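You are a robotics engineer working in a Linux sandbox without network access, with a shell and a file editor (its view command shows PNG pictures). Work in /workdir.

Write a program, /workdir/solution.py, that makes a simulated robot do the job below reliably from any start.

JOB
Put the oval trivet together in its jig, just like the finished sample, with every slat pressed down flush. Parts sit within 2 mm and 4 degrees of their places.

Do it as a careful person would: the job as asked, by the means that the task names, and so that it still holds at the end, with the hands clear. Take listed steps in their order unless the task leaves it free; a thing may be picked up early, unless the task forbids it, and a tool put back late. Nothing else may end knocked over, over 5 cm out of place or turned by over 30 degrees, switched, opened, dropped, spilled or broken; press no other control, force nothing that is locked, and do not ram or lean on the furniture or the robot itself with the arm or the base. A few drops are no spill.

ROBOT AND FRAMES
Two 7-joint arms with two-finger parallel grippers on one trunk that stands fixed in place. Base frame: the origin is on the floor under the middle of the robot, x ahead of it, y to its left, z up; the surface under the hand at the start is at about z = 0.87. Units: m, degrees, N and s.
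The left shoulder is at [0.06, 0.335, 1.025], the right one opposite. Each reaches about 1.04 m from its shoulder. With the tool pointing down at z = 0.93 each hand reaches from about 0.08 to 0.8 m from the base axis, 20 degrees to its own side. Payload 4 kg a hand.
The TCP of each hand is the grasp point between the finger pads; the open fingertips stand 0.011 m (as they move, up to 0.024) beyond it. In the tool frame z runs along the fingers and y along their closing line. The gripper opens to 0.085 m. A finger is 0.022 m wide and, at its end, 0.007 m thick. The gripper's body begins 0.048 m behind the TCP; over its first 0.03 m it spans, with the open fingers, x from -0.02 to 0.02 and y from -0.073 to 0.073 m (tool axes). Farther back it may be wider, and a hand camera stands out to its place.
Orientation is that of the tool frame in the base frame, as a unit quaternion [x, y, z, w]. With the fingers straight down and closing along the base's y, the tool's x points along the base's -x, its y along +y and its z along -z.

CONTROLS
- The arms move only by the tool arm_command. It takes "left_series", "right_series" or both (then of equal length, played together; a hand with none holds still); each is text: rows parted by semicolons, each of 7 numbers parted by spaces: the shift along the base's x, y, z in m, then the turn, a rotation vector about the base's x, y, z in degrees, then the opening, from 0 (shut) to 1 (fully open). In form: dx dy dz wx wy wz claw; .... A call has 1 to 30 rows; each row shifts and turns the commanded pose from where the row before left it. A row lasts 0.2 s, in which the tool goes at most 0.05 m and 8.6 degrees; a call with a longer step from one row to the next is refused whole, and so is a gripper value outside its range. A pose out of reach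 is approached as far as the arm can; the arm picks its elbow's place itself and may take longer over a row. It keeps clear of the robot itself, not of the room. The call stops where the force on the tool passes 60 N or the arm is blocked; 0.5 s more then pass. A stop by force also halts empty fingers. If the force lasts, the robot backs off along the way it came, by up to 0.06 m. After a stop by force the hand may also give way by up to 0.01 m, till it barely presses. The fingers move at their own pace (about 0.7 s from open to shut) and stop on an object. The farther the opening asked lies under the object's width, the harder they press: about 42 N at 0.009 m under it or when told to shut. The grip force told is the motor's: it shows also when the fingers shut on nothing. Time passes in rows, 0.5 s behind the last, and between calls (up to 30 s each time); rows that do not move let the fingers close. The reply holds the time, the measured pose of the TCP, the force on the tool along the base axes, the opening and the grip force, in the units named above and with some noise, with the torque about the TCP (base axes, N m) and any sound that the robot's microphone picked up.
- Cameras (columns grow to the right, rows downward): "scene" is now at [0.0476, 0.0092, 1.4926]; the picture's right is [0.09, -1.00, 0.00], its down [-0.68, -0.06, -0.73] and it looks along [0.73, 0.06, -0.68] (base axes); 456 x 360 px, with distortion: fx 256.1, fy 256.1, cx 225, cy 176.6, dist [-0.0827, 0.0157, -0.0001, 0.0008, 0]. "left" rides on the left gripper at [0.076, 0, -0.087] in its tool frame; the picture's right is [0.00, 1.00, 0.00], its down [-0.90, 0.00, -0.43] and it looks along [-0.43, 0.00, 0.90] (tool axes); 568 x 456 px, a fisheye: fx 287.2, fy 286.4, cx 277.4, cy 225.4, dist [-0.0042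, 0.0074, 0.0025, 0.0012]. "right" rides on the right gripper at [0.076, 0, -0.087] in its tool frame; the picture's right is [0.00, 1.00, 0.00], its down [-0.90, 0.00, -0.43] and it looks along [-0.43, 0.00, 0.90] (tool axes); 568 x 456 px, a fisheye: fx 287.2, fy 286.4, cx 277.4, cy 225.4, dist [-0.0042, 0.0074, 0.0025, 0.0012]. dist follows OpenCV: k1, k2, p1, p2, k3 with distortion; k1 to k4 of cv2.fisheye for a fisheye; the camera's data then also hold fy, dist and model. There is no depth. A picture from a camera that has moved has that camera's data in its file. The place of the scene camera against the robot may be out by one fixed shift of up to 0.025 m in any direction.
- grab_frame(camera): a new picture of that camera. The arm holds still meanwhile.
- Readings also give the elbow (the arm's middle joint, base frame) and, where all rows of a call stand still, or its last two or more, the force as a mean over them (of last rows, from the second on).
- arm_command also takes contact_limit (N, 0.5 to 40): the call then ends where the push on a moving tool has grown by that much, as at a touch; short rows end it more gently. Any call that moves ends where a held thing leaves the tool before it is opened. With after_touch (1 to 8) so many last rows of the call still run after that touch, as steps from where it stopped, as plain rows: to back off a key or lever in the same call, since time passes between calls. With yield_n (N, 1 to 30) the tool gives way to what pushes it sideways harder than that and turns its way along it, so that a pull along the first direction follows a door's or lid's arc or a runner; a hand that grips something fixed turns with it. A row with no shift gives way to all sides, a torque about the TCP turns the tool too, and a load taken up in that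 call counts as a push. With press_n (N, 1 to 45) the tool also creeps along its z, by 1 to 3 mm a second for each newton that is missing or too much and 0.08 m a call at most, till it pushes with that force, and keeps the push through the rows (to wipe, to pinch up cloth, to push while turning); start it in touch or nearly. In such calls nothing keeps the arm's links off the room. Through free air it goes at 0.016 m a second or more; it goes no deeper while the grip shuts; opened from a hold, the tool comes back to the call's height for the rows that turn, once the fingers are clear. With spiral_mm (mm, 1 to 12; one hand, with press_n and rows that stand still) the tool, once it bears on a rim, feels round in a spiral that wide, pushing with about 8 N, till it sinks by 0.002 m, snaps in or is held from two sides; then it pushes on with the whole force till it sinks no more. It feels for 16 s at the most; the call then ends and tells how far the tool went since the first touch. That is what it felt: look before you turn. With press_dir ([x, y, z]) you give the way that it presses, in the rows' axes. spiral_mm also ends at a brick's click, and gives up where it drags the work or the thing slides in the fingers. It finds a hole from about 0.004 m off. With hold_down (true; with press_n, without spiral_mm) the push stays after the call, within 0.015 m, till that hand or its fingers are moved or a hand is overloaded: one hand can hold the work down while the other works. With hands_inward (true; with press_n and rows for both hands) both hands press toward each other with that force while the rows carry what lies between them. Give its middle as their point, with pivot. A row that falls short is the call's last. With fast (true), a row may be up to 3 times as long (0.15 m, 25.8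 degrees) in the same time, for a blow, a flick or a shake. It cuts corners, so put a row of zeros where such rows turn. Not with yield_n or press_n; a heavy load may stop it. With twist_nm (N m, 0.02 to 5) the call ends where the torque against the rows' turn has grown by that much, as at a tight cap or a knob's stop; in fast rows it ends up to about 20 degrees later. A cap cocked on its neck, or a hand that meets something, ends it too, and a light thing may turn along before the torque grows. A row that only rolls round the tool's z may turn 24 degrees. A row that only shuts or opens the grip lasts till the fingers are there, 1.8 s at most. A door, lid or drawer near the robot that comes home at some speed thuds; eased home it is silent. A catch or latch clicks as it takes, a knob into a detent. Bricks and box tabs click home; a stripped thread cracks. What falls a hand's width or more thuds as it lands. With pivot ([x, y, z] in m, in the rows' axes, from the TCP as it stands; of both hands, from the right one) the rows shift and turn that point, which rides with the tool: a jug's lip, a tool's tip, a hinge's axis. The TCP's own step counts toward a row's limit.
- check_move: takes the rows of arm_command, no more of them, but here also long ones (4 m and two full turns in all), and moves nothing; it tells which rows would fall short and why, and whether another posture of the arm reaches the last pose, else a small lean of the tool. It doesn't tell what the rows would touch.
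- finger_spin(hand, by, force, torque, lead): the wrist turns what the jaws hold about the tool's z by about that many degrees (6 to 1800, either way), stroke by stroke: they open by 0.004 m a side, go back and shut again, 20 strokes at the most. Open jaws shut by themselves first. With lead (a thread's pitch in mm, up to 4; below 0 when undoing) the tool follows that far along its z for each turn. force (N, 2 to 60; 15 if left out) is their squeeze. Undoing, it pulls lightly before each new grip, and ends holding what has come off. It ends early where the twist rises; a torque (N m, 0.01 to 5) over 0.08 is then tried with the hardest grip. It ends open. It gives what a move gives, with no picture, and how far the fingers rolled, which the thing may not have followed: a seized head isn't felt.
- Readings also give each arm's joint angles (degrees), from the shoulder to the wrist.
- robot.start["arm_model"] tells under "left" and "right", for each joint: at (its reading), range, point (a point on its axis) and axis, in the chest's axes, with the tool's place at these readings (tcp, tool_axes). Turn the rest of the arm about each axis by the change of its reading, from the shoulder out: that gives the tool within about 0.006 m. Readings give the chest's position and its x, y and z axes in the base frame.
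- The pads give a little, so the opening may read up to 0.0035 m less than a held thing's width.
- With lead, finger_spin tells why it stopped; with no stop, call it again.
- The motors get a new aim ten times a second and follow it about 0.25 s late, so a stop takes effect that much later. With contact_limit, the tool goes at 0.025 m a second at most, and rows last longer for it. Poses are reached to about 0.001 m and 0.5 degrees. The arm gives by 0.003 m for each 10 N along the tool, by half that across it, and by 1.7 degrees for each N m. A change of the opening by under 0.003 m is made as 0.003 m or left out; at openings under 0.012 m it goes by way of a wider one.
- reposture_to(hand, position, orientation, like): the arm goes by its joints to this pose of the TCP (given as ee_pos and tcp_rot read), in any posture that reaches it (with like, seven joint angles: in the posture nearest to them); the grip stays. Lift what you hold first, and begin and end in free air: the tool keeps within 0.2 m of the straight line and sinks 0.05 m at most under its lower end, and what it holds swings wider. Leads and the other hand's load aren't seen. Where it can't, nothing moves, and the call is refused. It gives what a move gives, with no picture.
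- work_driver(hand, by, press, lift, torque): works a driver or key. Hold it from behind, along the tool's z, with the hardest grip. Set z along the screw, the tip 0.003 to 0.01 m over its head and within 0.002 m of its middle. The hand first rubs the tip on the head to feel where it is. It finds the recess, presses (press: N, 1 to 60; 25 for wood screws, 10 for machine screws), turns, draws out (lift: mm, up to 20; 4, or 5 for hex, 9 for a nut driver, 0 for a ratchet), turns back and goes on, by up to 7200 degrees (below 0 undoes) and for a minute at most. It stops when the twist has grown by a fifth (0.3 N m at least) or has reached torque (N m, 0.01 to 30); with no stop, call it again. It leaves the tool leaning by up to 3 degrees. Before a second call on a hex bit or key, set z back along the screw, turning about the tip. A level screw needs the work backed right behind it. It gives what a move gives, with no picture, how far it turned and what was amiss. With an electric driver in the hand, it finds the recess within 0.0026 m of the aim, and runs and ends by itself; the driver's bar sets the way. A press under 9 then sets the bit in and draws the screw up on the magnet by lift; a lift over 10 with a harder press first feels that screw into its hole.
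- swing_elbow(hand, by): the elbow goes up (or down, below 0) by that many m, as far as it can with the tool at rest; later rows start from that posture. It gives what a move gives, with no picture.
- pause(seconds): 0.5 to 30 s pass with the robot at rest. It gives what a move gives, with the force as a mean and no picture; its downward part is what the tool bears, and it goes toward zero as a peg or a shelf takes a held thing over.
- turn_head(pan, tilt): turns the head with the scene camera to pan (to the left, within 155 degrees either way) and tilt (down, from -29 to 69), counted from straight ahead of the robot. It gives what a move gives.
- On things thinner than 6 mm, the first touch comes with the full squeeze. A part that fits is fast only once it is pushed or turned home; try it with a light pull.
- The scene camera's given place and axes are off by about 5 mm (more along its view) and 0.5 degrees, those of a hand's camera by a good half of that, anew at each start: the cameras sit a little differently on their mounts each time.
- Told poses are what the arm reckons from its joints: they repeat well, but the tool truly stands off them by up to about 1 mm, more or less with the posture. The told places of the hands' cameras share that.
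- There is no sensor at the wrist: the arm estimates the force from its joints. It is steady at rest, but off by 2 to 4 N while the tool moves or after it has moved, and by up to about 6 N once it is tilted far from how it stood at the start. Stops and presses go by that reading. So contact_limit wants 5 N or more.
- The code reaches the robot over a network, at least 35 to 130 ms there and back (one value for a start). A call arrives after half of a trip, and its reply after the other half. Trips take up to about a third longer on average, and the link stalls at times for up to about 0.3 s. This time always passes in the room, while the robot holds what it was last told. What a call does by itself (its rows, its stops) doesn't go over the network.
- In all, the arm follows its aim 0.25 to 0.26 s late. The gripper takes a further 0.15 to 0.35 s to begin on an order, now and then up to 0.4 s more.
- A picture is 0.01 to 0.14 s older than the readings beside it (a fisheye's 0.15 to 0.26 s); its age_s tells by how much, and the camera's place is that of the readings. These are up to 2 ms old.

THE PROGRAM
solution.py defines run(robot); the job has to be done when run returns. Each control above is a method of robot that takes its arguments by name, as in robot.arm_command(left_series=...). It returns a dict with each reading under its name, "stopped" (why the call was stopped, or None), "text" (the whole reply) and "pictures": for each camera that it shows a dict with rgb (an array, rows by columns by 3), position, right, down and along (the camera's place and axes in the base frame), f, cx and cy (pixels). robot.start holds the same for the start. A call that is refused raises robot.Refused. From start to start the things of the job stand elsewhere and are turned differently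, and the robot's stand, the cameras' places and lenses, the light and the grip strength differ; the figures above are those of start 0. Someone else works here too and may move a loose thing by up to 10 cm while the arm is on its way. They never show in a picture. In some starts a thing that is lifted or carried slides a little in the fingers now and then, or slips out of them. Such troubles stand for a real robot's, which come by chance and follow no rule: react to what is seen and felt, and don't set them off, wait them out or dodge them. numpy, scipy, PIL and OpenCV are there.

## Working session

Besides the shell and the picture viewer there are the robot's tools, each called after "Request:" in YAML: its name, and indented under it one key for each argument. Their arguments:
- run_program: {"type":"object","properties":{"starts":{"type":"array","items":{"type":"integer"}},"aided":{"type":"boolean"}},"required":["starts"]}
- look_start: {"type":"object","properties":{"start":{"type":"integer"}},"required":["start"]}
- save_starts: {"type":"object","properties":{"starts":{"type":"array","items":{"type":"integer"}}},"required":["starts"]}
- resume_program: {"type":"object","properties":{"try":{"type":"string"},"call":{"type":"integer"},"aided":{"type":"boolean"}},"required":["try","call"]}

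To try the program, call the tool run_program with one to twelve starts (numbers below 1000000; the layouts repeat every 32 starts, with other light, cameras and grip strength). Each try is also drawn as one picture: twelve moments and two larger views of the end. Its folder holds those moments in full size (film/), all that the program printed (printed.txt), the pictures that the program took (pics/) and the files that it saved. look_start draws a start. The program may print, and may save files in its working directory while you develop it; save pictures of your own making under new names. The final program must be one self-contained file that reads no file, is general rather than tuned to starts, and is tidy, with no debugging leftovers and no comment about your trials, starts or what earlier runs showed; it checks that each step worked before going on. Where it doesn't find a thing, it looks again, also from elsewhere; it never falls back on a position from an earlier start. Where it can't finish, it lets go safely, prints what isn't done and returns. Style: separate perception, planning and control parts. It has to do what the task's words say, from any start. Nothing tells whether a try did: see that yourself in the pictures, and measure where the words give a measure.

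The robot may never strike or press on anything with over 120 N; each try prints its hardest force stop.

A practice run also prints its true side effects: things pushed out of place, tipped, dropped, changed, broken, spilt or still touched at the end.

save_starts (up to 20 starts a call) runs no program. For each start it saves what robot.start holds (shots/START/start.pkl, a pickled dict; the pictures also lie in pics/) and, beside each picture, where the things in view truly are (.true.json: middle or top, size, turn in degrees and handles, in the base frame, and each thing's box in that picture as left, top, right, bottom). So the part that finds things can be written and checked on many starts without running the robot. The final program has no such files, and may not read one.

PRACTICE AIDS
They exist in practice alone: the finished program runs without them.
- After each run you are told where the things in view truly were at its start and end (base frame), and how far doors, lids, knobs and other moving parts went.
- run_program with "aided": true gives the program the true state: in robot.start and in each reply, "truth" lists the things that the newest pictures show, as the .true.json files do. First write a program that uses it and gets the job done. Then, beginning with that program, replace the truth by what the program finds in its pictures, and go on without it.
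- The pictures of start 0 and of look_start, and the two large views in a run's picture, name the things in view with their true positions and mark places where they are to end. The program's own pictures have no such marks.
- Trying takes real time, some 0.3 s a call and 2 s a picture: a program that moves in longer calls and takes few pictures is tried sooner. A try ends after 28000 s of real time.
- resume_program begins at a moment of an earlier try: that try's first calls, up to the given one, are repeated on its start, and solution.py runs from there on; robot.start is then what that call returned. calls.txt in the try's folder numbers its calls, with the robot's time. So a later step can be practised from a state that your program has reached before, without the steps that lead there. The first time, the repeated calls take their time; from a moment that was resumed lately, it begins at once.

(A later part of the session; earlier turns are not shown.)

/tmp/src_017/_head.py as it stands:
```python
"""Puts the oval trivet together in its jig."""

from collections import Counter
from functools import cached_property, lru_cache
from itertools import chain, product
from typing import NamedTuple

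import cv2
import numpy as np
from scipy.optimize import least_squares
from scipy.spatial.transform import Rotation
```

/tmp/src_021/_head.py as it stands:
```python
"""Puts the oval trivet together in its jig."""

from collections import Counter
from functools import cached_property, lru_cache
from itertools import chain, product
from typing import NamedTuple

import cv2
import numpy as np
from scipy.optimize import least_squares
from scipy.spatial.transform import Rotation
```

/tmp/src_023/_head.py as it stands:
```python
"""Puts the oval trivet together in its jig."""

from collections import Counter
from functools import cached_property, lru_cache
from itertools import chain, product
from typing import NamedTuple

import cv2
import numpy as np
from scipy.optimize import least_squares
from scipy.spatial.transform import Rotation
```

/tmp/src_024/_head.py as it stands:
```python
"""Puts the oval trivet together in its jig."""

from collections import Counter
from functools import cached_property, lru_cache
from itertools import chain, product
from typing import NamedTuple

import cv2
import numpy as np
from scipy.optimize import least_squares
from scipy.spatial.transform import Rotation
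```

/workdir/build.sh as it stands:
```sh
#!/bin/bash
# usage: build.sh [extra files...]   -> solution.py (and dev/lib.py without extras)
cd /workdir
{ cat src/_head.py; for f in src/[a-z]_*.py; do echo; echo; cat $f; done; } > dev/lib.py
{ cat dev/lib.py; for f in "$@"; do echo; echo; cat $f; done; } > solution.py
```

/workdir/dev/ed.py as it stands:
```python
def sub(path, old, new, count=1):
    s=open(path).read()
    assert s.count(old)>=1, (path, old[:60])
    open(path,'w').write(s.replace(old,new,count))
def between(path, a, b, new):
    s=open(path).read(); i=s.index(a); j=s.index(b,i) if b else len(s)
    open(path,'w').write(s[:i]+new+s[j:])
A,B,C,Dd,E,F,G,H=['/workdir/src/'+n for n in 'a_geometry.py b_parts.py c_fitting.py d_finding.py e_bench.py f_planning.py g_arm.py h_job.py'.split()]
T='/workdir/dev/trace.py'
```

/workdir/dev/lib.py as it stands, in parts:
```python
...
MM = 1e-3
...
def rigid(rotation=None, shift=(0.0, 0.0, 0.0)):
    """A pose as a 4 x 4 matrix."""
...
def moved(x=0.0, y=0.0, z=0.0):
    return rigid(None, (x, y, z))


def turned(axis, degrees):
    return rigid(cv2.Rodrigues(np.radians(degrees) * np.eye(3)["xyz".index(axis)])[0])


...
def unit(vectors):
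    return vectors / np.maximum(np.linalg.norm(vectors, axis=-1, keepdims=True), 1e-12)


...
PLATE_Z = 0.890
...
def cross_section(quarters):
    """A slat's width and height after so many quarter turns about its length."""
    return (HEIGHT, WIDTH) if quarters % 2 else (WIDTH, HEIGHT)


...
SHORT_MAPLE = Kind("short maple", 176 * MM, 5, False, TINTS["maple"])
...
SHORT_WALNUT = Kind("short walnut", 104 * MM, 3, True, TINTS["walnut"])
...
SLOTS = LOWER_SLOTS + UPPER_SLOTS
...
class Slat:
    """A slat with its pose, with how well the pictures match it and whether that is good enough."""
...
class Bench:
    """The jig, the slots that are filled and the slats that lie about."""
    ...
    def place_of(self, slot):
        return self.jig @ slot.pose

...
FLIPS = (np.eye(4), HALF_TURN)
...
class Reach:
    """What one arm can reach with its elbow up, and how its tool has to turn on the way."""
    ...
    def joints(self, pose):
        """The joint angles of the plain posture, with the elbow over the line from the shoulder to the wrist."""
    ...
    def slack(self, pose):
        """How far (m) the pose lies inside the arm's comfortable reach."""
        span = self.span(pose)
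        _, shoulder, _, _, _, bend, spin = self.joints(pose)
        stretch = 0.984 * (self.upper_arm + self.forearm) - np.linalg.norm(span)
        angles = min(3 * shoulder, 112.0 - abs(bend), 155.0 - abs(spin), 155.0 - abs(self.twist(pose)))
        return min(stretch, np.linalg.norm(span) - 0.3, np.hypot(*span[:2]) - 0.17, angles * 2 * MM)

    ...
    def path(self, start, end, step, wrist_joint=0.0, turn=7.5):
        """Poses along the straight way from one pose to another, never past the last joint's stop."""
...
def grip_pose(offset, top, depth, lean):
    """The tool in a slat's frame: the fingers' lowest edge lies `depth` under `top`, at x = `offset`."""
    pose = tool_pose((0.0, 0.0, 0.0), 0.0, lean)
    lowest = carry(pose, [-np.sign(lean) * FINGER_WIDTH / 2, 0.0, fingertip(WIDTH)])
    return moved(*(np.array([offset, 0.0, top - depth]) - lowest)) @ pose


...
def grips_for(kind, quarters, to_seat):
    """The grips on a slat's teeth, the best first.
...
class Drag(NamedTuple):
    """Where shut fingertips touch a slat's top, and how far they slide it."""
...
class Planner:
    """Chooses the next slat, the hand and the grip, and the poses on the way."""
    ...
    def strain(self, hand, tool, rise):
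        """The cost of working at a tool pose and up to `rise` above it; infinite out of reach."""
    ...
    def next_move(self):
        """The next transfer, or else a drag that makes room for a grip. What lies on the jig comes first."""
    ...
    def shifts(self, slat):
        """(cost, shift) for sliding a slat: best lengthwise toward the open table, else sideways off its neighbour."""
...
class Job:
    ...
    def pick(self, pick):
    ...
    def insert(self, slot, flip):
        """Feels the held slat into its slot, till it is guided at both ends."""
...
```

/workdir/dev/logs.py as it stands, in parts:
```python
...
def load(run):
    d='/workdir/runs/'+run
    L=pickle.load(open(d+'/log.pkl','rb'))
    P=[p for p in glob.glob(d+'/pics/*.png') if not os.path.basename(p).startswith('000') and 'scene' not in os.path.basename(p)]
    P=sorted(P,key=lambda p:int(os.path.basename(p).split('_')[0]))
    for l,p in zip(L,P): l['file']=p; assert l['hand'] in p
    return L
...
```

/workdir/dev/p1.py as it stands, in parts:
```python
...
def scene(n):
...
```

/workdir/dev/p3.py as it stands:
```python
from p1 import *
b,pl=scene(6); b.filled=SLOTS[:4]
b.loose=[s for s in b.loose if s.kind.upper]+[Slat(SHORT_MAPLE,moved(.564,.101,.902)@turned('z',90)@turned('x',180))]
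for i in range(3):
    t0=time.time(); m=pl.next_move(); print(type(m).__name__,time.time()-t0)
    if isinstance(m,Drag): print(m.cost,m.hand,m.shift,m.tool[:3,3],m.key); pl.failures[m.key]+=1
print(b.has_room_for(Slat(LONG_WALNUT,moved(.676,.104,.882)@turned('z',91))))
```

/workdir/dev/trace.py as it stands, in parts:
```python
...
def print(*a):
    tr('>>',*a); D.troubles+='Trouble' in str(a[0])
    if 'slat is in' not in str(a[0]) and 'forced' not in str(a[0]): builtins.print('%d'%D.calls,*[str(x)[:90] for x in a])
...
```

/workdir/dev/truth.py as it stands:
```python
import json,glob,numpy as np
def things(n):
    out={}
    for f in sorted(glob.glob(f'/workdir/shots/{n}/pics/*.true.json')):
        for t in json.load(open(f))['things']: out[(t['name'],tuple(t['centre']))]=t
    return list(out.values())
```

View /tmp/m.png

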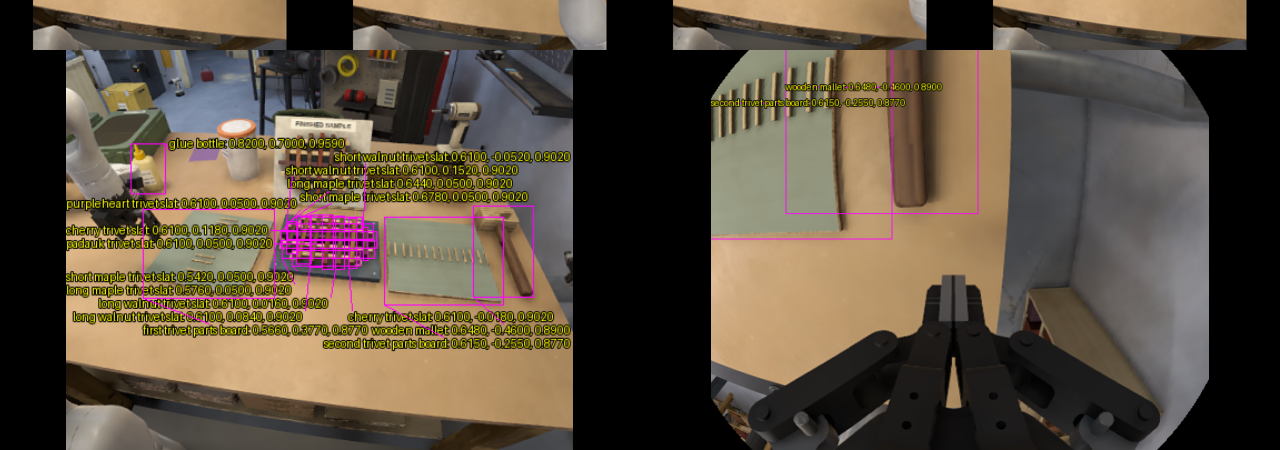

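```bash
cd /workdir/dev; cat > cmp.py <<'E'
import sys,glob,os,cv2,numpy as np
ims=[]
for run in sys.argv[1:]:
    P=sorted([p for p in glob.glob('/workdir/runs/%s/pics/*.png'%run) if 'scene' not in p],key=lambda p:int(os.path.basename(p).split('_')[0]))
    k=-7 if os.path.exists('/workdir/runs/%s/trace.txt'%run) else -5
    im=cv2.imread(P[k])[0:330,120:450]; im=cv2.resize(im,None,fx=1.3,fy=1.3,interpolation=cv2.INTER_CUBIC); cv2.putText(im,run,(5,20),0,0.6,(255,255,255),2); ims.append(im)
while len(ims)%3: ims.append(0*ims[0])
cv2.imwrite('/tmp/m.png',np.vstack([np.hstack(ims[i:i+3]) for i in range(0,len(ims),3)]))
E
python3 cmp.py 024_start16 024_start17 024_start18 024_start19 024_start20 024_start21
```

```text
(no output)
```

View /tmp/m.png

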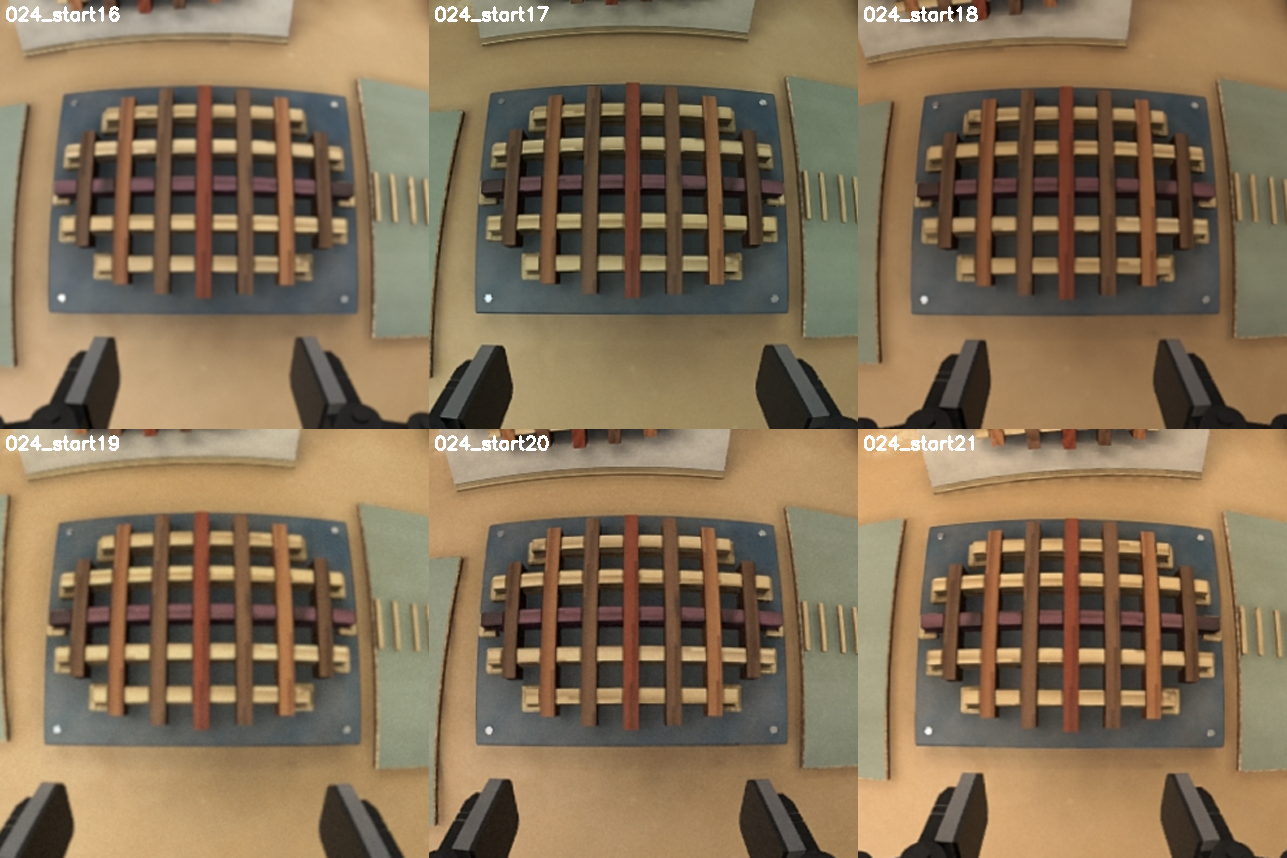

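```bash
cd /workdir; python3 - <<'E'
import sys; sys.path.insert(0,'/workdir/dev')
from ed import *
between(F,"        for (cost, shift), hand, flip, lean in product(self.shifts","            ways.append(Drag(",'''        frame = slat.pose @ turned("x", -90 * slat.quarters)
        bearings = (0, 90, 180, 270)
        for (cost, shift), hand, bearing, lean in product(self.shifts(slat), self.reaches, bearings, (15, 30, 45)):
            spot = frame @ moved(y=3 * MM * unit(shift) @ frame[:3, 1]) @ turned("z", bearing)
            tool = spot @ grip_pose(0.0, cross_section(slat.quarters)[1] / 2, 0.0, lean)
            cost += lean / 60 + (bearing % 180) / 10
            cost += sum(self.strain(hand, pose, 30 * MM) for pose in (tool, moved(*shift) @ tool))
''')
E
./build.sh; cd dev; cat > /tmp/p4.py <<'E'
import sys; sys.path.insert(0,'/workdir/dev')
from p1 import *
b,pl=scene(9); b.filled=SLOTS[:11]
for x,y,q in ((.821,-.218,3),(.796,-.218,3),(.9,-.3,0),(.88,.35,1)):
    b.loose=[Slat(SHORT_WALNUT,moved(x,y,.876 if q%2 else .882)@turned('z',91)@turned('x',90*q))]
    t0=time.time(); m=pl.next_move(); print(x,y,q,type(m).__name__,'%.1f'%(time.time()-t0),m and (round(m.cost,1),m.shift,m.tool[:3,2]) if isinstance(m,Drag) else m and (m.cost,m.pick.roll,m.pick.grip[1:4]))
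E
python3 /tmp/p4.py; python3 p3.py
```

```text
0.821 -0.218 3 Drag 2.6 (np.float64(19.7), array([ 0.001, -0.06 , -0.   ]), array([ 0.5  ,  0.009, -0.866]))
0.796 -0.218 3 Transfer 1.2 (np.float64(6.917949738533181), -12, (np.float64(-0.017), 25, 0.007))
0.9 -0.3 0 Drag 1.1 (np.float64(21.5), array([-0.025, -0.   ,  0.   ]), array([ 0.5  ,  0.009, -0.866]))
0.88 0.35 1 Drag 1.4 (np.float64(21.5), array([-0.025, -0.   ,  0.   ]), array([ 0.5  ,  0.009, -0.866]))
Drag 14.342864990234375
13.85 right [-0.025  0.     0.   ] [0.561 0.105 0.94 ] (<lib.Kind object at 0x7f092bc7b8c0>, np.float64(-1.0), np.float64(0.0), np.float64(0.0), np.float64(11.0), np.float64(2.0))
NoneType 28.45995545387268
NoneType 28.218971252441406
False
```

```bash
cd /workdir; ./build.sh; awk 'length>120' solution.py | wc -l; wc -l solution.py; python3 -m pyflakes solution.py 2>&1 | head; grep -nE "truth|open\(|pickle|debug|TODO|start [0-9]|run [0-9]" solution.py; python3 - <<'E'
import ast,re
s=open('/workdir/solution.py').read(); t=ast.parse(s)
names=[n.name for n in ast.walk(t) if isinstance(n,(ast.FunctionDef,ast.ClassDef))]+[x.id for n in t.body if isinstance(n,ast.Assign) for x in n.targets if isinstance(x,ast.Name)]
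print([n for n in names if len(re.findall(r'\b'+n+r'\b',s))<2])
E
cp -r src /tmp/src_025; md5sum solution.py
```

```text
0
1907 solution.py
python3.13: No module named pyflakes
[]
89787dfd0537a96f08d220c15f574139  solution.py
```

Request:
run_program:
  starts: [22,23,24,25,26,27,28,29,30,31]
  aided: false

```text
start 22: the program ran to its end; ended at 1262 s after 677 calls; force stops 0; side effects: none; picture: runs/025_start22/film.png
truly, at the start (base frame, m): short maple trivet slat middle [0.506, 0.276, 0.891], turned -102.0 degrees; purpleheart trivet slat middle [0.557, 0.265, 0.891], turned -102.0 degrees; long maple trivet slat middle [0.608, 0.255, 0.891], turned -102.0 degrees; short maple trivet slat middle [0.658, 0.244, 0.891], turned -102.0 degrees; long maple trivet slat middle [0.75, 0.263, 0.891], turned -100.0 degrees; long walnut trivet slat middle [0.615, -0.279, 0.891], turned 0.0 degrees; short walnut trivet slat middle [0.615, -0.321, 0.891], turned 0.0 degrees; cherry trivet slat middle [0.615, -0.363, 0.891], turned 0.0 degrees; padauk trivet slat middle [0.615, -0.405, 0.891], turned 0.0 degrees; short walnut trivet slat middle [0.615, -0.447, 0.891], turned 0.0 degrees; long walnut trivet slat middle [0.615, -0.489, 0.891], turned 0.0 degrees; cherry trivet slat middle [0.733, -0.43, 0.891], turned -88.0 degrees; first trivet parts board middle [0.608, 0.255, 0.877], turned -102.0 degrees; trivet jig middle [0.61, -0.1, 0.884], turned -90.0 degrees
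truly, at the end (base frame, m): short maple trivet slat middle [0.678, -0.1, 0.902], turned -90.0 degrees; purpleheart trivet slat middle [0.61, -0.1, 0.902], turned 90.0 degrees; long maple trivet slat middle [0.576, -0.1, 0.902], turned 90.0 degrees; short maple trivet slat middle [0.542, -0.1, 0.902], turned 90.0 degrees; long maple trivet slat middle [0.644, -0.1, 0.902], turned -90.0 degrees; long walnut trivet slat middle [0.61, -0.066, 0.902], turned 0.0 degrees; short walnut trivet slat middle [0.61, -0.202, 0.902], turned 0.0 degrees; cherry trivet slat middle [0.61, -0.168, 0.902], turned 0.0 degrees; padauk trivet slat middle [0.61, -0.1, 0.902], turned 0.0 degrees; short walnut trivet slat middle [0.61, 0.002, 0.902], turned 0.0 degrees; long walnut trivet slat middle [0.61, -0.134, 0.902], turned 0.0 degrees; cherry trivet slat middle [0.61, -0.032, 0.902], turned 0.0 degrees; second trivet parts board middle [0.615, -0.405, 0.877], turned -90.0 degrees; wooden mallet middle [0.648, -0.61, 0.89], turned -88.0 degrees; first trivet parts board middle [0.608, 0.255, 0.877], turned -102.0 degrees; glue bottle middle [0.82, 0.55, 0.959], turned -70.0 degrees
truly, parts that move: standing dowel slides from 0 (shut) to 21 (open) mm: 0 at the start, 0 to 0 on the way, 0 at the end
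The short maple slat is in (1 of 12).
The long maple slat is in (2 of 12).
The purpleheart slat is in (3 of 12).
The long maple slat is in (4 of 12).
The short maple slat is in (5 of 12).
The padauk slat is in (6 of 12).
The long walnut slat is in (7 of 12).
The long walnut slat is in (8 of 12).
The cherry slat is in (9 of 12).
The cherry slat is in (10 of 12).
The short walnut slat is in (11 of 12).
The short walnut slat is in (12 of 12).
The trivet is together.

start 23: the program ran to its end; ended at 1233 s after 662 calls; force stops 0; side effects: none; picture: runs/025_start23/film.png
truly, at the start (base frame, m): short maple trivet slat middle [0.432, 0.365, 0.891], turned -85.0 degrees; purpleheart trivet slat middle [0.484, 0.37, 0.891], turned -85.0 degrees; long maple trivet slat middle [0.535, 0.374, 0.891], turned -85.0 degrees; short maple trivet slat middle [0.587, 0.379, 0.891], turned -85.0 degrees; long maple trivet slat middle [0.639, 0.383, 0.891], turned -85.0 degrees; long walnut trivet slat middle [0.565, -0.129, 0.891], turned 0.0 degrees; short walnut trivet slat middle [0.565, -0.171, 0.891], turned 0.0 degrees; cherry trivet slat middle [0.698, -0.144, 0.891], turned 95.0 degrees; padauk trivet slat middle [0.565, -0.255, 0.891], turned 0.0 degrees; short walnut trivet slat middle [0.565, -0.297, 0.891], turned 0.0 degrees; long walnut trivet slat middle [0.565, -0.339, 0.891], turned 0.0 degrees; cherry trivet slat middle [0.565, -0.381, 0.891], turned 0.0 degrees; second trivet parts board middle [0.565, -0.255, 0.877], turned -90.0 degrees; trivet jig middle [0.56, 0.05, 0.884], turned -90.0 degrees; first trivet parts board middle [0.535, 0.374, 0.877], turned -85.0 degrees
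truly, at the end (base frame, m): short maple trivet slat middle [0.628, 0.05, 0.902], turned -90.0 degrees; purpleheart trivet slat middle [0.56, 0.05, 0.902], turned -90.0 degrees; long maple trivet slat middle [0.594, 0.05, 0.902], turned -90.0 degrees; short maple trivet slat middle [0.492, 0.05, 0.902], turned -90.0 degrees; long maple trivet slat middle [0.526, 0.05, 0.902], turned -90.0 degrees; long walnut trivet slat middle [0.56, 0.016, 0.902], turned 0.0 degrees; short walnut trivet slat middle [0.56, -0.052, 0.902], turned 0.0 degrees; cherry trivet slat middle [0.56, 0.118, 0.902], turned 0.0 degrees; padauk trivet slat middle [0.56, 0.05, 0.902], turned 0.0 degrees; short walnut trivet slat middle [0.56, 0.152, 0.902], turned 0.0 degrees; long walnut trivet slat middle [0.56, 0.084, 0.902], turned 0.0 degrees; cherry trivet slat middle [0.56, -0.018, 0.902], turned 0.0 degrees; first trivet parts board middle [0.535, 0.374, 0.877], turned -85.0 degrees; wooden mallet middle [0.598, -0.46, 0.89], turned -88.0 degrees; second trivet parts board middle [0.565, -0.255, 0.877], turned -90.0 degrees; glue bottle middle [0.77, 0.7, 0.959], turned -70.0 degrees
truly, parts that move: standing dowel slides from 0 (shut) to 21 (open) mm: 0 at the start, 0 to 0 on the way, 0 at the end; standing screw slides from 0 (shut) to 20 (open) mm: 0 at the start, 0 to 0 on the way, 0 at the end
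Trouble: the left arm was stopped: stopped in row 13 (left hand): the held thing left the tool; the commanded pose is now the measured one.
The short maple slat is in (1 of 12).
The long maple slat is in (2 of 12).
The purpleheart slat is in (3 of 12).
The long maple slat is in (4 of 12).
The short maple slat is in (5 of 12).
The padauk slat is in (6 of 12).
The long walnut slat is in (7 of 12).
The long walnut slat is in (8 of 12).
The cherry slat is in (9 of 12).
The cherry slat is in (10 of 12).
The short walnut slat is in (11 of 12).
The short walnut slat is in (12 of 12).
The trivet is together.

start 24: the program ran to its end; ended at 1213 s after 658 calls; force stops 0; side effects: none; picture: runs/025_start24/film.png
truly, at the start (base frame, m): short maple trivet slat middle [0.481, 0.314, 0.891], turned -83.0 degrees; purpleheart trivet slat middle [0.532, 0.321, 0.891], turned -83.0 degrees; long maple trivet slat middle [0.584, 0.328, 0.891], turned -83.0 degrees; short maple trivet slat middle [0.635, 0.334, 0.891], turned -83.0 degrees; long maple trivet slat middle [0.753, 0.364, 0.882], turned -81.0 degrees; long walnut trivet slat middle [0.615, -0.179, 0.891], turned 0.0 degrees; short walnut trivet slat middle [0.615, -0.221, 0.891], turned 0.0 degrees; cherry trivet slat middle [0.615, -0.263, 0.891], turned 0.0 degrees; padauk trivet slat middle [0.615, -0.305, 0.891], turned 0.0 degrees; short walnut trivet slat middle [0.743, -0.238, 0.891], turned -104.0 degrees; long walnut trivet slat middle [0.615, -0.389, 0.891], turned 0.0 degrees; cherry trivet slat middle [0.615, -0.431, 0.891], turned 0.0 degrees; first trivet parts board middle [0.584, 0.328, 0.877], turned -83.0 degrees; trivet jig middle [0.61, 0.0, 0.884], turned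 -90.0 degrees; second trivet parts board middle [0.615, -0.305, 0.877], turned -90.0 degrees
truly, at the end (base frame, m): short maple trivet slat middle [0.542, 0.0, 0.902], turned -90.0 degrees; purpleheart trivet slat middle [0.61, 0.0, 0.902], turned -90.0 degrees; long maple trivet slat middle [0.576, 0.0, 0.902], turned -90.0 degrees; short maple trivet slat middle [0.678, 0.0, 0.902], turned 90.0 degrees; long maple trivet slat middle [0.644, 0.0, 0.902], turned -90.0 degrees; long walnut trivet slat middle [0.61, -0.034, 0.902], turned 0.0 degrees; short walnut trivet slat middle [0.61, -0.102, 0.902], turned 0.0 degrees; cherry trivet slat middle [0.61, -0.068, 0.902], turned 0.0 degrees; padauk trivet slat middle [0.61, 0.0, 0.902], turned 0.0 degrees; short walnut trivet slat middle [0.61, 0.102, 0.902], turned -180.0 degrees; long walnut trivet slat middle [0.61, 0.034, 0.902], turned 0.0 degrees; cherry trivet slat middle [0.61, 0.068, 0.902], turned 0.0 degrees; first trivet parts board middle [0.584, 0.328, 0.877], turned -83.0 degrees; wooden mallet middle [0.648, -0.51, 0.89], turned -88.0 degrees; second trivet parts board middle [0.615, -0.303, 0.877], turned -90.0 degrees; glue bottle middle [0.82, 0.65, 0.959], turned -70.0 degrees
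truly, parts that move: standing dowel slides from 0 (shut) to 21 (open) mm: 0 at the start, 0 to 0 on the way, 0 at the end
The short maple slat is in (1 of 12).
The long maple slat is in (2 of 12).
The purpleheart slat is in (3 of 12).
The long maple slat is in (4 of 12).
The short maple slat is in (5 of 12).
The padauk slat is in (6 of 12).
The long walnut slat is in (7 of 12).
The long walnut slat is in (8 of 12).
The cherry slat is in (9 of 12).
The cherry slat is in (10 of 12).
The short walnut slat is in (11 of 12).
The short walnut slat is in (12 of 12).
The trivet is together.

start 25: the program ran to its end; ended at 1444 s after 743 calls; force stops 0; side effects: none; picture: runs/025_start25/film.png
truly, at the start (base frame, m): short maple trivet slat middle [0.489, 0.265, 0.891], turned -80.0 degrees; purpleheart trivet slat middle [0.541, 0.274, 0.891], turned -80.0 degrees; long maple trivet slat middle [0.592, 0.283, 0.891], turned -80.0 degrees; short maple trivet slat middle [0.643, 0.292, 0.891], turned -80.0 degrees; long maple trivet slat middle [0.722, 0.334, 0.891], turned 87.0 degrees; long walnut trivet slat middle [0.615, -0.229, 0.891], turned 0.0 degrees; short walnut trivet slat middle [0.516, -0.271, 0.891], turned -177.0 degrees; cherry trivet slat middle [0.615, -0.313, 0.891], turned 0.0 degrees; padauk trivet slat middle [0.615, -0.355, 0.891], turned 0.0 degrees; short walnut trivet slat middle [0.615, -0.397, 0.891], turned 0.0 degrees; long walnut trivet slat middle [0.615, -0.439, 0.891], turned 0.0 degrees; cherry trivet slat middle [0.615, -0.481, 0.891], turned 0.0 degrees; first trivet parts board middle [0.592, 0.283, 0.877], turned -80.0 degrees; trivet jig middle [0.61, -0.05, 0.884], turned -90.0 degrees
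truly, at the end (base frame, m): short maple trivet slat middle [0.678, -0.05, 0.902], turned -90.0 degrees; purpleheart trivet slat middle [0.61, -0.05, 0.902], turned -90.0 degrees; long maple trivet slat middle [0.644, -0.05, 0.902], turned 90.0 degrees; short maple trivet slat middle [0.542, -0.05, 0.902], turned -90.0 degrees; long maple trivet slat middle [0.576, -0.05, 0.902], turned 90.0 degrees; long walnut trivet slat middle [0.61, -0.084, 0.902], turned 0.0 degrees; short walnut trivet slat middle [0.61, -0.152, 0.902], turned -180.0 degrees; cherry trivet slat middle [0.61, 0.018, 0.902], turned 0.0 degrees; padauk trivet slat middle [0.61, -0.05, 0.902], turned 0.0 degrees; short walnut trivet slat middle [0.61, 0.052, 0.902], turned 0.0 degrees; long walnut trivet slat middle [0.61, -0.016, 0.902], turned 0.0 degrees; cherry trivet slat middle [0.61, -0.118, 0.902], turned 0.0 degrees; second trivet parts board middle [0.615, -0.355, 0.877], turned -90.0 degrees; first trivet parts board middle [0.592, 0.283, 0.877], turned -80.0 degrees; wooden mallet middle [0.648, -0.56, 0.89], turned -88.0 degrees; glue bottle middle [0.82, 0.6, 0.959], turned -70.0 degrees
truly, parts that move: standing dowel slides from 0 (shut) to 21 (open) mm: 0 at the start, 0 to 0 on the way, 0 at the end
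Trouble: the short maple slat is not between the fingers.
The short maple slat is in (1 of 12).
Trouble: the left arm was stopped: stopped in row 5 (left hand): the held thing left the tool; the commanded pose is now the measured one.
The long maple slat is in (2 of 12).
The purpleheart slat is in (3 of 12).
The short maple slat is in (4 of 12).
The long maple slat is in (5 of 12).
The padauk slat is in (6 of 12).
The long walnut slat is in (7 of 12).
The long walnut slat is in (8 of 12).
The cherry slat is in (9 of 12).
The cherry slat is in (10 of 12).
The short walnut slat is in (11 of 12).
The short walnut slat is in (12 of 12).
The trivet is together.

start 26: the program ran to its end; ended at 2570 s after 973 calls; force stops 0; side effects: none; picture: runs/025_start26/film.png
truly, at the start (base frame, m): short maple trivet slat middle [0.585, 0.367, 0.891], turned -85.0 degrees; purpleheart trivet slat middle [0.637, 0.371, 0.891], turned -85.0 degrees; long maple trivet slat middle [0.689, 0.375, 0.891], turned -85.0 degrees; short maple trivet slat middle [0.741, 0.379, 0.891], turned -85.0 degrees; long maple trivet slat middle [0.792, 0.384, 0.891], turned -85.0 degrees; long walnut trivet slat middle [0.715, -0.129, 0.891], turned 0.0 degrees; short walnut trivet slat middle [0.715, -0.171, 0.891], turned 0.0 degrees; cherry trivet slat middle [0.715, -0.213, 0.891], turned 0.0 degrees; padauk trivet slat middle [0.715, -0.255, 0.891], turned 0.0 degrees; short walnut trivet slat middle [0.715, -0.297, 0.891], turned 0.0 degrees; long walnut trivet slat middle [0.715, -0.339, 0.891], turned 0.0 degrees; cherry trivet slat middle [0.715, -0.381, 0.891], turned 0.0 degrees; air filter door middle [0.299, -0.79, 1.33], turned to 0.0 degrees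 (shut 0.0, open 110.0)
truly, at the end (base frame, m): short maple trivet slat middle [0.55, 0.051, 0.882], turned 90.0 degrees; purpleheart trivet slat middle [0.71, 0.05, 0.902], turned 90.0 degrees; long maple trivet slat middle [0.744, 0.05, 0.902], turned 90.0 degrees; short maple trivet slat middle [0.642, 0.05, 0.902], turned -90.0 degrees; long maple trivet slat middle [0.676, 0.05, 0.902], turned -90.0 degrees; long walnut trivet slat middle [0.715, -0.129, 0.891], turned 0.0 degrees; short walnut trivet slat middle [0.715, -0.171, 0.891], turned 0.0 degrees; cherry trivet slat middle [0.715, -0.213, 0.891], turned 0.0 degrees; padauk trivet slat middle [0.715, -0.255, 0.891], turned 0.0 degrees; short walnut trivet slat middle [0.715, -0.297, 0.891], turned 0.0 degrees; long walnut trivet slat middle [0.715, -0.339, 0.891], turned 0.0 degrees; cherry trivet slat middle [0.715, -0.381, 0.891], turned 0.0 degrees; first trivet parts board middle [0.69, 0.375, 0.877], turned -85.0 degrees; second trivet parts board middle [0.715, -0.255, 0.877], turned -90.0 degrees; wooden mallet middle [0.748, -0.46, 0.89], turned -88.0 degrees
truly, parts that move: air filter door turns from 0 (shut) to 110 (open) degrees: 0 at the start, 0 to 0 on the way, 0 at the end; standing dowel slides from 0 (shut) to 21 (open) mm: 0 at the start, 0 to 0 on the way, 0 at the end
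The long maple slat is in (1 of 12).
The purpleheart slat is in (2 of 12).
The long maple slat is in (3 of 12).
The short maple slat is in (4 of 12).
Trouble: the long walnut slat is not between the fingers.
Not done. These slats are not in the jig: short maple, padauk, long walnut, long walnut, cherry, cherry, short walnut, short walnut.

start 27: the program ran to its end; ended at 1290 s after 675 calls; force stops 0; side effects: none; picture: runs/025_start27/film.png
truly, at the start (base frame, m): short maple trivet slat middle [0.489, 0.381, 0.891], turned -88.0 degrees; purpleheart trivet slat middle [0.541, 0.382, 0.891], turned -88.0 degrees; long maple trivet slat middle [0.593, 0.384, 0.891], turned -88.0 degrees; short maple trivet slat middle [0.645, 0.386, 0.891], turned -88.0 degrees; long maple trivet slat middle [0.697, 0.387, 0.891], turned -88.0 degrees; long walnut trivet slat middle [0.615, -0.129, 0.891], turned 0.0 degrees; short walnut trivet slat middle [0.615, -0.171, 0.891], turned 0.0 degrees; cherry trivet slat middle [0.615, -0.213, 0.891], turned 0.0 degrees; padauk trivet slat middle [0.751, -0.168, 0.891], turned -83.0 degrees; short walnut trivet slat middle [0.717, -0.304, 0.891], turned -178.0 degrees; long walnut trivet slat middle [0.615, -0.339, 0.891], turned 0.0 degrees; cherry trivet slat middle [0.615, -0.381, 0.891], turned 0.0 degrees; second trivet parts board middle [0.615, -0.255, 0.877], turned -90.0 degrees; trivet jig middle [0.61, 0.05, 0.884], turned -90.0 degrees
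truly, at the end (base frame, m): short maple trivet slat middle [0.542, 0.05, 0.902], turned -90.0 degrees; purpleheart trivet slat middle [0.61, 0.05, 0.902], turned -90.0 degrees; long maple trivet slat middle [0.644, 0.05, 0.902], turned -90.0 degrees; short maple trivet slat middle [0.678, 0.05, 0.902], turned 90.0 degrees; long maple trivet slat middle [0.577, 0.05, 0.902], turned -90.0 degrees; long walnut trivet slat middle [0.61, 0.016, 0.902], turned 0.0 degrees; short walnut trivet slat middle [0.61, -0.052, 0.902], turned 0.0 degrees; cherry trivet slat middle [0.61, -0.018, 0.902], turned 0.0 degrees; padauk trivet slat middle [0.61, 0.05, 0.902], turned -180.0 degrees; short walnut trivet slat middle [0.61, 0.152, 0.902], turned 180.0 degrees; long walnut trivet slat middle [0.61, 0.084, 0.902], turned 0.0 degrees; cherry trivet slat middle [0.61, 0.118, 0.902], turned 0.0 degrees; first trivet parts board middle [0.593, 0.384, 0.877], turned -88.0 degrees; wooden mallet middle [0.648, -0.46, 0.89], turned -88.0 degrees; second trivet parts board middle [0.615, -0.255, 0.877], turned -90.0 degrees; glue bottle middle [0.82, 0.7, 0.959], turned -70.0 degrees
truly, parts that move: standing dowel slides from 0 (shut) to 21 (open) mm: 0 at the start, 0 to 0 on the way, 0 at the end; standing screw slides from 0 (shut) to 20 (open) mm: 0 at the start, 0 to 0 on the way, 0 at the end
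The short maple slat is in (1 of 12).
The long maple slat is in (2 of 12).
The purpleheart slat is in (3 of 12).
The long maple slat is in (4 of 12).
The short maple slat is in (5 of 12).
The padauk slat is in (6 of 12).
The long walnut slat is in (7 of 12).
The long walnut slat is in (8 of 12).
The cherry slat is in (9 of 12).
The cherry slat is in (10 of 12).
The short walnut slat is in (11 of 12).
The short walnut slat is in (12 of 12).
The trivet is together.

start 28: the program ran to its end; ended at 2418 s after 913 calls; force stops 0; side effects: none; picture: runs/025_start28/film.png
truly, at the start (base frame, m): short maple trivet slat middle [0.592, 0.237, 0.891], turned -89.0 degrees; purpleheart trivet slat middle [0.644, 0.238, 0.891], turned -89.0 degrees; long maple trivet slat middle [0.696, 0.239, 0.891], turned -89.0 degrees; short maple trivet slat middle [0.748, 0.24, 0.891], turned -89.0 degrees; long maple trivet slat middle [0.833, 0.236, 0.891], turned -82.0 degrees; long walnut trivet slat middle [0.715, -0.279, 0.891], turned 0.0 degrees; short walnut trivet slat middle [0.715, -0.321, 0.891], turned 0.0 degrees; cherry trivet slat middle [0.715, -0.363, 0.891], turned 0.0 degrees; padauk trivet slat middle [0.715, -0.405, 0.891], turned 0.0 degrees; short walnut trivet slat middle [0.715, -0.447, 0.891], turned 0.0 degrees; long walnut trivet slat middle [0.715, -0.489, 0.891], turned 0.0 degrees; cherry trivet slat middle [0.715, -0.531, 0.891], turned 0.0 degrees; first trivet parts board middle [0.696, 0.239, 0.877], turned -89.0 degrees; trivet jig middle [0.71, -0.1, 0.884], turned -90.0 degrees
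truly, at the end (base frame, m): short maple trivet slat middle [0.55, -0.098, 0.882], turned -90.0 degrees; purpleheart trivet slat middle [0.71, -0.1, 0.902], turned -90.0 degrees; long maple trivet slat middle [0.744, -0.1, 0.902], turned -90.0 degrees; short maple trivet slat middle [0.642, -0.1, 0.902], turned -90.0 degrees; long maple trivet slat middle [0.676, -0.1, 0.902], turned -90.0 degrees; long walnut trivet slat middle [0.715, -0.279, 0.891], turned 0.0 degrees; short walnut trivet slat middle [0.715, -0.321, 0.891], turned 0.0 degrees; cherry trivet slat middle [0.715, -0.363, 0.891], turned 0.0 degrees; padauk trivet slat middle [0.715, -0.405, 0.891], turned 0.0 degrees; short walnut trivet slat middle [0.715, -0.447, 0.891], turned 0.0 degrees; long walnut trivet slat middle [0.715, -0.489, 0.891], turned 0.0 degrees; cherry trivet slat middle [0.715, -0.531, 0.891], turned 0.0 degrees; second trivet parts board middle [0.715, -0.405, 0.877], turned -90.0 degrees; first trivet parts board middle [0.696, 0.239, 0.877], turned -89.0 degrees; wooden mallet middle [0.748, -0.61, 0.89], turned -88.0 degrees
truly, parts that move: standing dowel slides from 0 (shut) to 21 (open) mm: 0 at the start, 0 to 0 on the way, 0 at the end
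The long maple slat is in (1 of 12).
The purpleheart slat is in (2 of 12).
The long maple slat is in (3 of 12).
The short maple slat is in (4 of 12).
Not done. These slats are not in the jig: short maple, padauk, long walnut, long walnut, cherry, cherry, short walnut, short walnut.

start 29: the program ran to its end; ended at 1203 s after 652 calls; force stops 0; side effects: none; picture: runs/025_start29/film.png
truly, at the start (base frame, m): short maple trivet slat middle [0.52, 0.345, 0.891], turned -86.0 degrees; purpleheart trivet slat middle [0.572, 0.349, 0.891], turned -86.0 degrees; long maple trivet slat middle [0.624, 0.353, 0.891], turned -86.0 degrees; short maple trivet slat middle [0.676, 0.356, 0.891], turned -86.0 degrees; long maple trivet slat middle [0.728, 0.36, 0.891], turned -86.0 degrees; long walnut trivet slat middle [0.615, -0.179, 0.891], turned 0.0 degrees; short walnut trivet slat middle [0.615, -0.221, 0.891], turned 0.0 degrees; cherry trivet slat middle [0.615, -0.263, 0.891], turned 0.0 degrees; padauk trivet slat middle [0.615, -0.305, 0.891], turned 0.0 degrees; short walnut trivet slat middle [0.615, -0.347, 0.891], turned 0.0 degrees; long walnut trivet slat middle [0.615, -0.389, 0.891], turned 0.0 degrees; cherry trivet slat middle [0.615, -0.431, 0.891], turned 0.0 degrees
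truly, at the end (base frame, m): short maple trivet slat middle [0.542, 0.0, 0.902], turned -90.0 degrees; purpleheart trivet slat middle [0.61, 0.0, 0.902], turned 90.0 degrees; long maple trivet slat middle [0.576, 0.0, 0.902], turned -90.0 degrees; short maple trivet slat middle [0.678, 0.0, 0.902], turned 90.0 degrees; long maple trivet slat middle [0.644, 0.0, 0.902], turned -90.0 degrees; long walnut trivet slat middle [0.61, -0.034, 0.902], turned 0.0 degrees; short walnut trivet slat middle [0.61, -0.102, 0.902], turned 0.0 degrees; cherry trivet slat middle [0.61, -0.068, 0.902], turned 0.0 degrees; padauk trivet slat middle [0.61, 0.0, 0.902], turned 0.0 degrees; short walnut trivet slat middle [0.61, 0.102, 0.902], turned 0.0 degrees; long walnut trivet slat middle [0.61, 0.034, 0.902], turned 0.0 degrees; cherry trivet slat middle [0.61, 0.068, 0.902], turned 0.0 degrees; first trivet parts board middle [0.624, 0.353, 0.877], turned -86.0 degrees; second trivet parts board middle [0.615, -0.305, 0.877], turned -90.0 degrees; wooden mallet middle [0.648, -0.51, 0.89], turned -88.0 degrees; glue bottle middle [0.82, 0.65, 0.959], turned -70.0 degrees
truly, parts that move: standing dowel slides from 0 (shut) to 21 (open) mm: 0 at the start, 0 to 0 on the way, 0 at the end
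The short maple slat is in (1 of 12).
The long maple slat is in (2 of 12).
The purpleheart slat is in (3 of 12).
The long maple slat is in (4 of 12).
The short maple slat is in (5 of 12).
The padauk slat is in (6 of 12).
The long walnut slat is in (7 of 12).
The long walnut slat is in (8 of 12).
The cherry slat is in (9 of 12).
The cherry slat is in (10 of 12).
The short walnut slat is in (11 of 12).
The short walnut slat is in (12 of 12).
The trivet is together.

start 30: the program ran to its end; ended at 1445 s after 735 calls; force stops 1, the hardest at 60 N; side effects: none; picture: runs/025_start30/film.png
truly, at the start (base frame, m): short maple trivet slat middle [0.428, 0.218, 0.891], turned -76.0 degrees; purpleheart trivet slat middle [0.478, 0.231, 0.891], turned -76.0 degrees; long maple trivet slat middle [0.529, 0.243, 0.891], turned -76.0 degrees; short maple trivet slat middle [0.579, 0.256, 0.891], turned -76.0 degrees; long maple trivet slat middle [0.65, 0.332, 0.891], turned -75.0 degrees; long walnut trivet slat middle [0.565, -0.279, 0.891], turned 0.0 degrees; short walnut trivet slat middle [0.565, -0.321, 0.891], turned 0.0 degrees; cherry trivet slat middle [0.565, -0.363, 0.891], turned 0.0 degrees; padauk trivet slat middle [0.565, -0.405, 0.891], turned 0.0 degrees; short walnut trivet slat middle [0.565, -0.447, 0.891], turned 0.0 degrees; long walnut trivet slat middle [0.565, -0.489, 0.891], turned 0.0 degrees; cherry trivet slat middle [0.565, -0.531, 0.891], turned 0.0 degrees; trivet jig middle [0.56, -0.1, 0.884], turned -90.0 degrees; first trivet parts board middle [0.529, 0.243, 0.877], turned -76.0 degrees; second trivet parts board middle [0.565, -0.405, 0.877], turned -90.0 degrees
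truly, at the end (base frame, m): short maple trivet slat middle [0.628, -0.1, 0.902], turned -90.0 degrees; purpleheart trivet slat middle [0.56, -0.1, 0.902], turned -90.0 degrees; long maple trivet slat middle [0.594, -0.1, 0.902], turned -90.0 degrees; short maple trivet slat middle [0.492, -0.1, 0.902], turned -90.0 degrees; long maple trivet slat middle [0.526, -0.1, 0.902], turned 90.0 degrees; long walnut trivet slat middle [0.56, -0.134, 0.902], turned 0.0 degrees; short walnut trivet slat middle [0.56, -0.202, 0.902], turned 0.0 degrees; cherry trivet slat middle [0.56, -0.032, 0.902], turned 0.0 degrees; padauk trivet slat middle [0.56, -0.1, 0.902], turned 0.0 degrees; short walnut trivet slat middle [0.56, 0.002, 0.902], turned 0.0 degrees; long walnut trivet slat middle [0.56, -0.066, 0.902], turned 0.0 degrees; cherry trivet slat middle [0.56, -0.168, 0.902], turned 0.0 degrees; second trivet parts board middle [0.564, -0.399, 0.877], turned -91.0 degrees; wooden mallet middle [0.598, -0.61, 0.89], turned -88.0 degrees; first trivet parts board middle [0.529, 0.243, 0.877], turned -76.0 degrees; glue bottle middle [0.77, 0.55, 0.959], turned -70.0 degrees
truly, parts that move: standing dowel slides from 0 (shut) to 21 (open) mm: 0 at the start, 0 to 0 on the way, 0 at the end
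The short maple slat is in (1 of 12).
The long maple slat is in (2 of 12).
The purpleheart slat is in (3 of 12).
The long maple slat is in (4 of 12).
The short maple slat is in (5 of 12).
The padauk slat is in (6 of 12).
The long walnut slat is in (7 of 12).
The long walnut slat is in (8 of 12).
The cherry slat is in (9 of 12).
Trouble: the right arm was stopped: stopped in row 6 (right hand): the held thing left the tool; the commanded pose is now the measured one.
The short walnut slat is in (10 of 12).
The short walnut slat is in (11 of 12).
Trouble: the cherry slat does not sit flush.
Trouble: the cherry slat is not where it was.
The cherry slat is in (12 of 12).
The trivet is together.

start 31: the program ran to its end; ended at 2137 s after 1013 calls; force stops 0; side effects: none; picture: runs/025_start31/film.png
truly, at the start (base frame, m): short maple trivet slat middle [0.536, 0.412, 0.891], turned -104.0 degrees; purpleheart trivet slat middle [0.586, 0.4, 0.891], turned -104.0 degrees; long maple trivet slat middle [0.637, 0.387, 0.891], turned -104.0 degrees; short maple trivet slat middle [0.687, 0.374, 0.891], turned -104.0 degrees; long maple trivet slat middle [0.792, 0.409, 0.89], turned 108.0 degrees; long walnut trivet slat middle [0.543, -0.279, 0.891], turned -87.0 degrees; short walnut trivet slat middle [0.665, -0.171, 0.891], turned 0.0 degrees; cherry trivet slat middle [0.665, -0.213, 0.891], turned 0.0 degrees; padauk trivet slat middle [0.665, -0.255, 0.891], turned 0.0 degrees; short walnut trivet slat middle [0.665, -0.297, 0.891], turned 0.0 degrees; long walnut trivet slat middle [0.665, -0.339, 0.891], turned 0.0 degrees; cherry trivet slat middle [0.665, -0.381, 0.891], turned 0.0 degrees; first trivet parts board middle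 [0.637, 0.387, 0.877], turned -104.0 degrees; trivet jig middle [0.66, 0.05, 0.884], turned -90.0 degrees
truly, at the end (base frame, m): short maple trivet slat middle [0.728, 0.05, 0.902], turned 90.0 degrees; purpleheart trivet slat middle [0.66, 0.05, 0.902], turned 90.0 degrees; long maple trivet slat middle [0.694, 0.05, 0.902], turned 90.0 degrees; short maple trivet slat middle [0.592, 0.05, 0.902], turned -90.0 degrees; long maple trivet slat middle [0.626, 0.05, 0.902], turned 90.0 degrees; long walnut trivet slat middle [0.66, 0.084, 0.902], turned -180.0 degrees; short walnut trivet slat middle [0.66, -0.052, 0.902], turned 0.0 degrees; cherry trivet slat middle [0.66, -0.018, 0.902], turned 0.0 degrees; padauk trivet slat middle [0.66, 0.05, 0.902], turned 0.0 degrees; short walnut trivet slat middle [0.66, 0.152, 0.902], turned 0.0 degrees; long walnut trivet slat middle [0.66, 0.016, 0.902], turned 0.0 degrees; cherry trivet slat middle [0.66, 0.118, 0.902], turned 0.0 degrees; first trivet parts board middle [0.636, 0.387, 0.877], turned -104.0 degrees; wooden mallet middle [0.698, -0.46, 0.89], turned -88.0 degrees; second trivet parts board middle [0.665, -0.255, 0.877], turned -90.0 degrees; glue bottle middle [0.87, 0.7, 0.959], turned -70.0 degrees
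truly, parts that move: standing dowel slides from 0 (shut) to 21 (open) mm: 0 at the start, 0 to 0 on the way, 0 at the end
The short maple slat is in (1 of 12).
The long maple slat is in (2 of 12).
The purpleheart slat is in (3 of 12).
The long maple slat is in (4 of 12).
The short maple slat is in (5 of 12).
Trouble: the padauk slat is not where it was.
The padauk slat is in (6 of 12).
Trouble: the long walnut slat is not where it was.
The long walnut slat is in (7 of 12).
The long walnut slat is in (8 of 12).
The cherry slat is in (9 of 12).
The short walnut slat is in (10 of 12).
The short walnut slat is in (11 of 12).
Trouble: the cherry slat is not where it was.
Trouble: the cherry slat is not where it was.
The cherry slat is in (12 of 12).
The trivet is together.
```

```bash
cd /workdir
cd dev; cat > p5.py <<'E'
from p1 import *
st=pickle.load(open('/workdir/shots/0/start.pkl','rb')); R={h:Reach(st,h) for h in ('right','left')}
for jx in (.66,.71,.72):
 for jy in (-.1,-.05,0,.05,.1):
  b=Bench(moved(jx,jy,PLATE_Z)); pl=Planner(b,R); out=[]
  for roll in (0,3,5,7):
    best=(99,)
    for grip,hand,flip in product(grips_for(SHORT_MAPLE,0,True),R,FLIPS):
        goal=b.place_of(SLOTS[0]); goal=moved(*goal[:3,3])@turned('y',-roll)@rigid(goal[:3,:3])@flip
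        c=grip.cost+pl.strain(hand,goal@grip.tool,15*MM)
        if c<best[0]: best=(c,hand[0],grip.tooth*1000,grip.lean,R[hand].slack(goal@grip.tool)*1000,*R[hand].joints(goal@grip.tool)[4:6])
    out.append('c%.1f %s t%d l%d s%.0f J%.0f,%.0f'%best if best[0]<99 else 'none')
  print(jx,jy,' | '.join(out))
E
python3 p5.py
```

```text
0.66 -0.1 c0.0 r t17 l25 s25 J-25,80 | c0.0 r t17 l25 s40 J-25,74 | c0.0 r t17 l25 s50 J-25,70 | c0.0 r t17 l25 s60 J-26,66
0.66 -0.05 c0.1 r t17 l25 s15 J-25,81 | c0.0 r t17 l25 s30 J-24,75 | c0.0 r t17 l25 s40 J-24,70 | c0.0 r t17 l25 s50 J-25,67
0.66 0 c0.6 r t17 l35 s21 J-35,76 | c0.0 r t17 l25 s16 J-23,76 | c0.0 r t17 l25 s26 J-23,72 | c0.0 r t17 l25 s36 J-23,68
0.66 0.05 c0.3 l t-17 l25 s19 J-25,81 | c0.0 l t17 l25 s27 J-24,75 | c0.0 l t17 l25 s37 J-24,71 | c0.0 r t17 l25 s19 J-22,70
0.66 0.1 c0.0 l t17 l25 s22 J-25,81 | c0.0 l t17 l25 s37 J-25,75 | c0.0 l t17 l25 s48 J-25,71 | c0.0 l t17 l25 s58 J-26,67
0.71 -0.1 c2.4 r t-17 l58 s4 J-58,89 | c1.4 r t-17 l35 s5 J-35,84 | c0.7 r t-17 l35 s15 J-35,80 | c0.3 r t17 l25 s13 J-24,77
0.71 -0.05 c2.2 r t-17 l58 s6 J-58,85 | c1.5 r t-17 l45 s10 J-45,81 | c1.0 r t-17 l35 s11 J-35,79 | c0.6 r t17 l35 s16 J-35,74
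0.71 0 c2.3 r t-17 l58 s4 J-59,82 | c1.7 r t-17 l52 s11 J-53,78 | c1.2 r t-17 l45 s14 J-46,76 | c0.9 r t-17 l35 s13 J-34,74
0.71 0.05 c2.4 l t-17 l58 s3 J-58,86 | c1.6 l t-17 l45 s7 J-45,82 | c1.1 l t-17 l45 s16 J-46,78 | c0.7 l t-17 l35 s18 J-35,75
0.71 0.1 c2.6 l t17 l58 s3 J-58,87 | c1.6 l t-17 l45 s8 J-45,84 | c0.9 l t-17 l35 s12 J-35,81 | c0.3 l t-17 l25 s15 J-25,78
0.72 -0.1 none | c2.2 r t17 l52 s4 J-52,84 | c1.4 r t-17 l35 s5 J-35,83 | c0.8 r t-17 l35 s15 J-35,78
0.72 -0.05 none | c2.1 r t-17 l52 s4 J-52,83 | c1.6 r t-17 l45 s8 J-46,80 | c1.0 r t-17 l35 s11 J-35,77
0.72 0 none | c2.4 r t-17 l58 s4 J-59,81 | c1.8 r t-17 l52 s8 J-53,78 | c1.3 r t-17 l45 s12 J-46,74
0.72 0.05 none | c2.4 l t-17 l58 s3 J-58,84 | c1.7 l t-17 l45 s6 J-45,81 | c1.2 l t-17 l45 s14 J-46,77
0.72 0.1 none | c2.9 l t17 l63 s2 J-63,86 | c1.7 l t-17 l45 s7 J-45,83 | c0.9 l t-17 l35 s12 J-35,79
```

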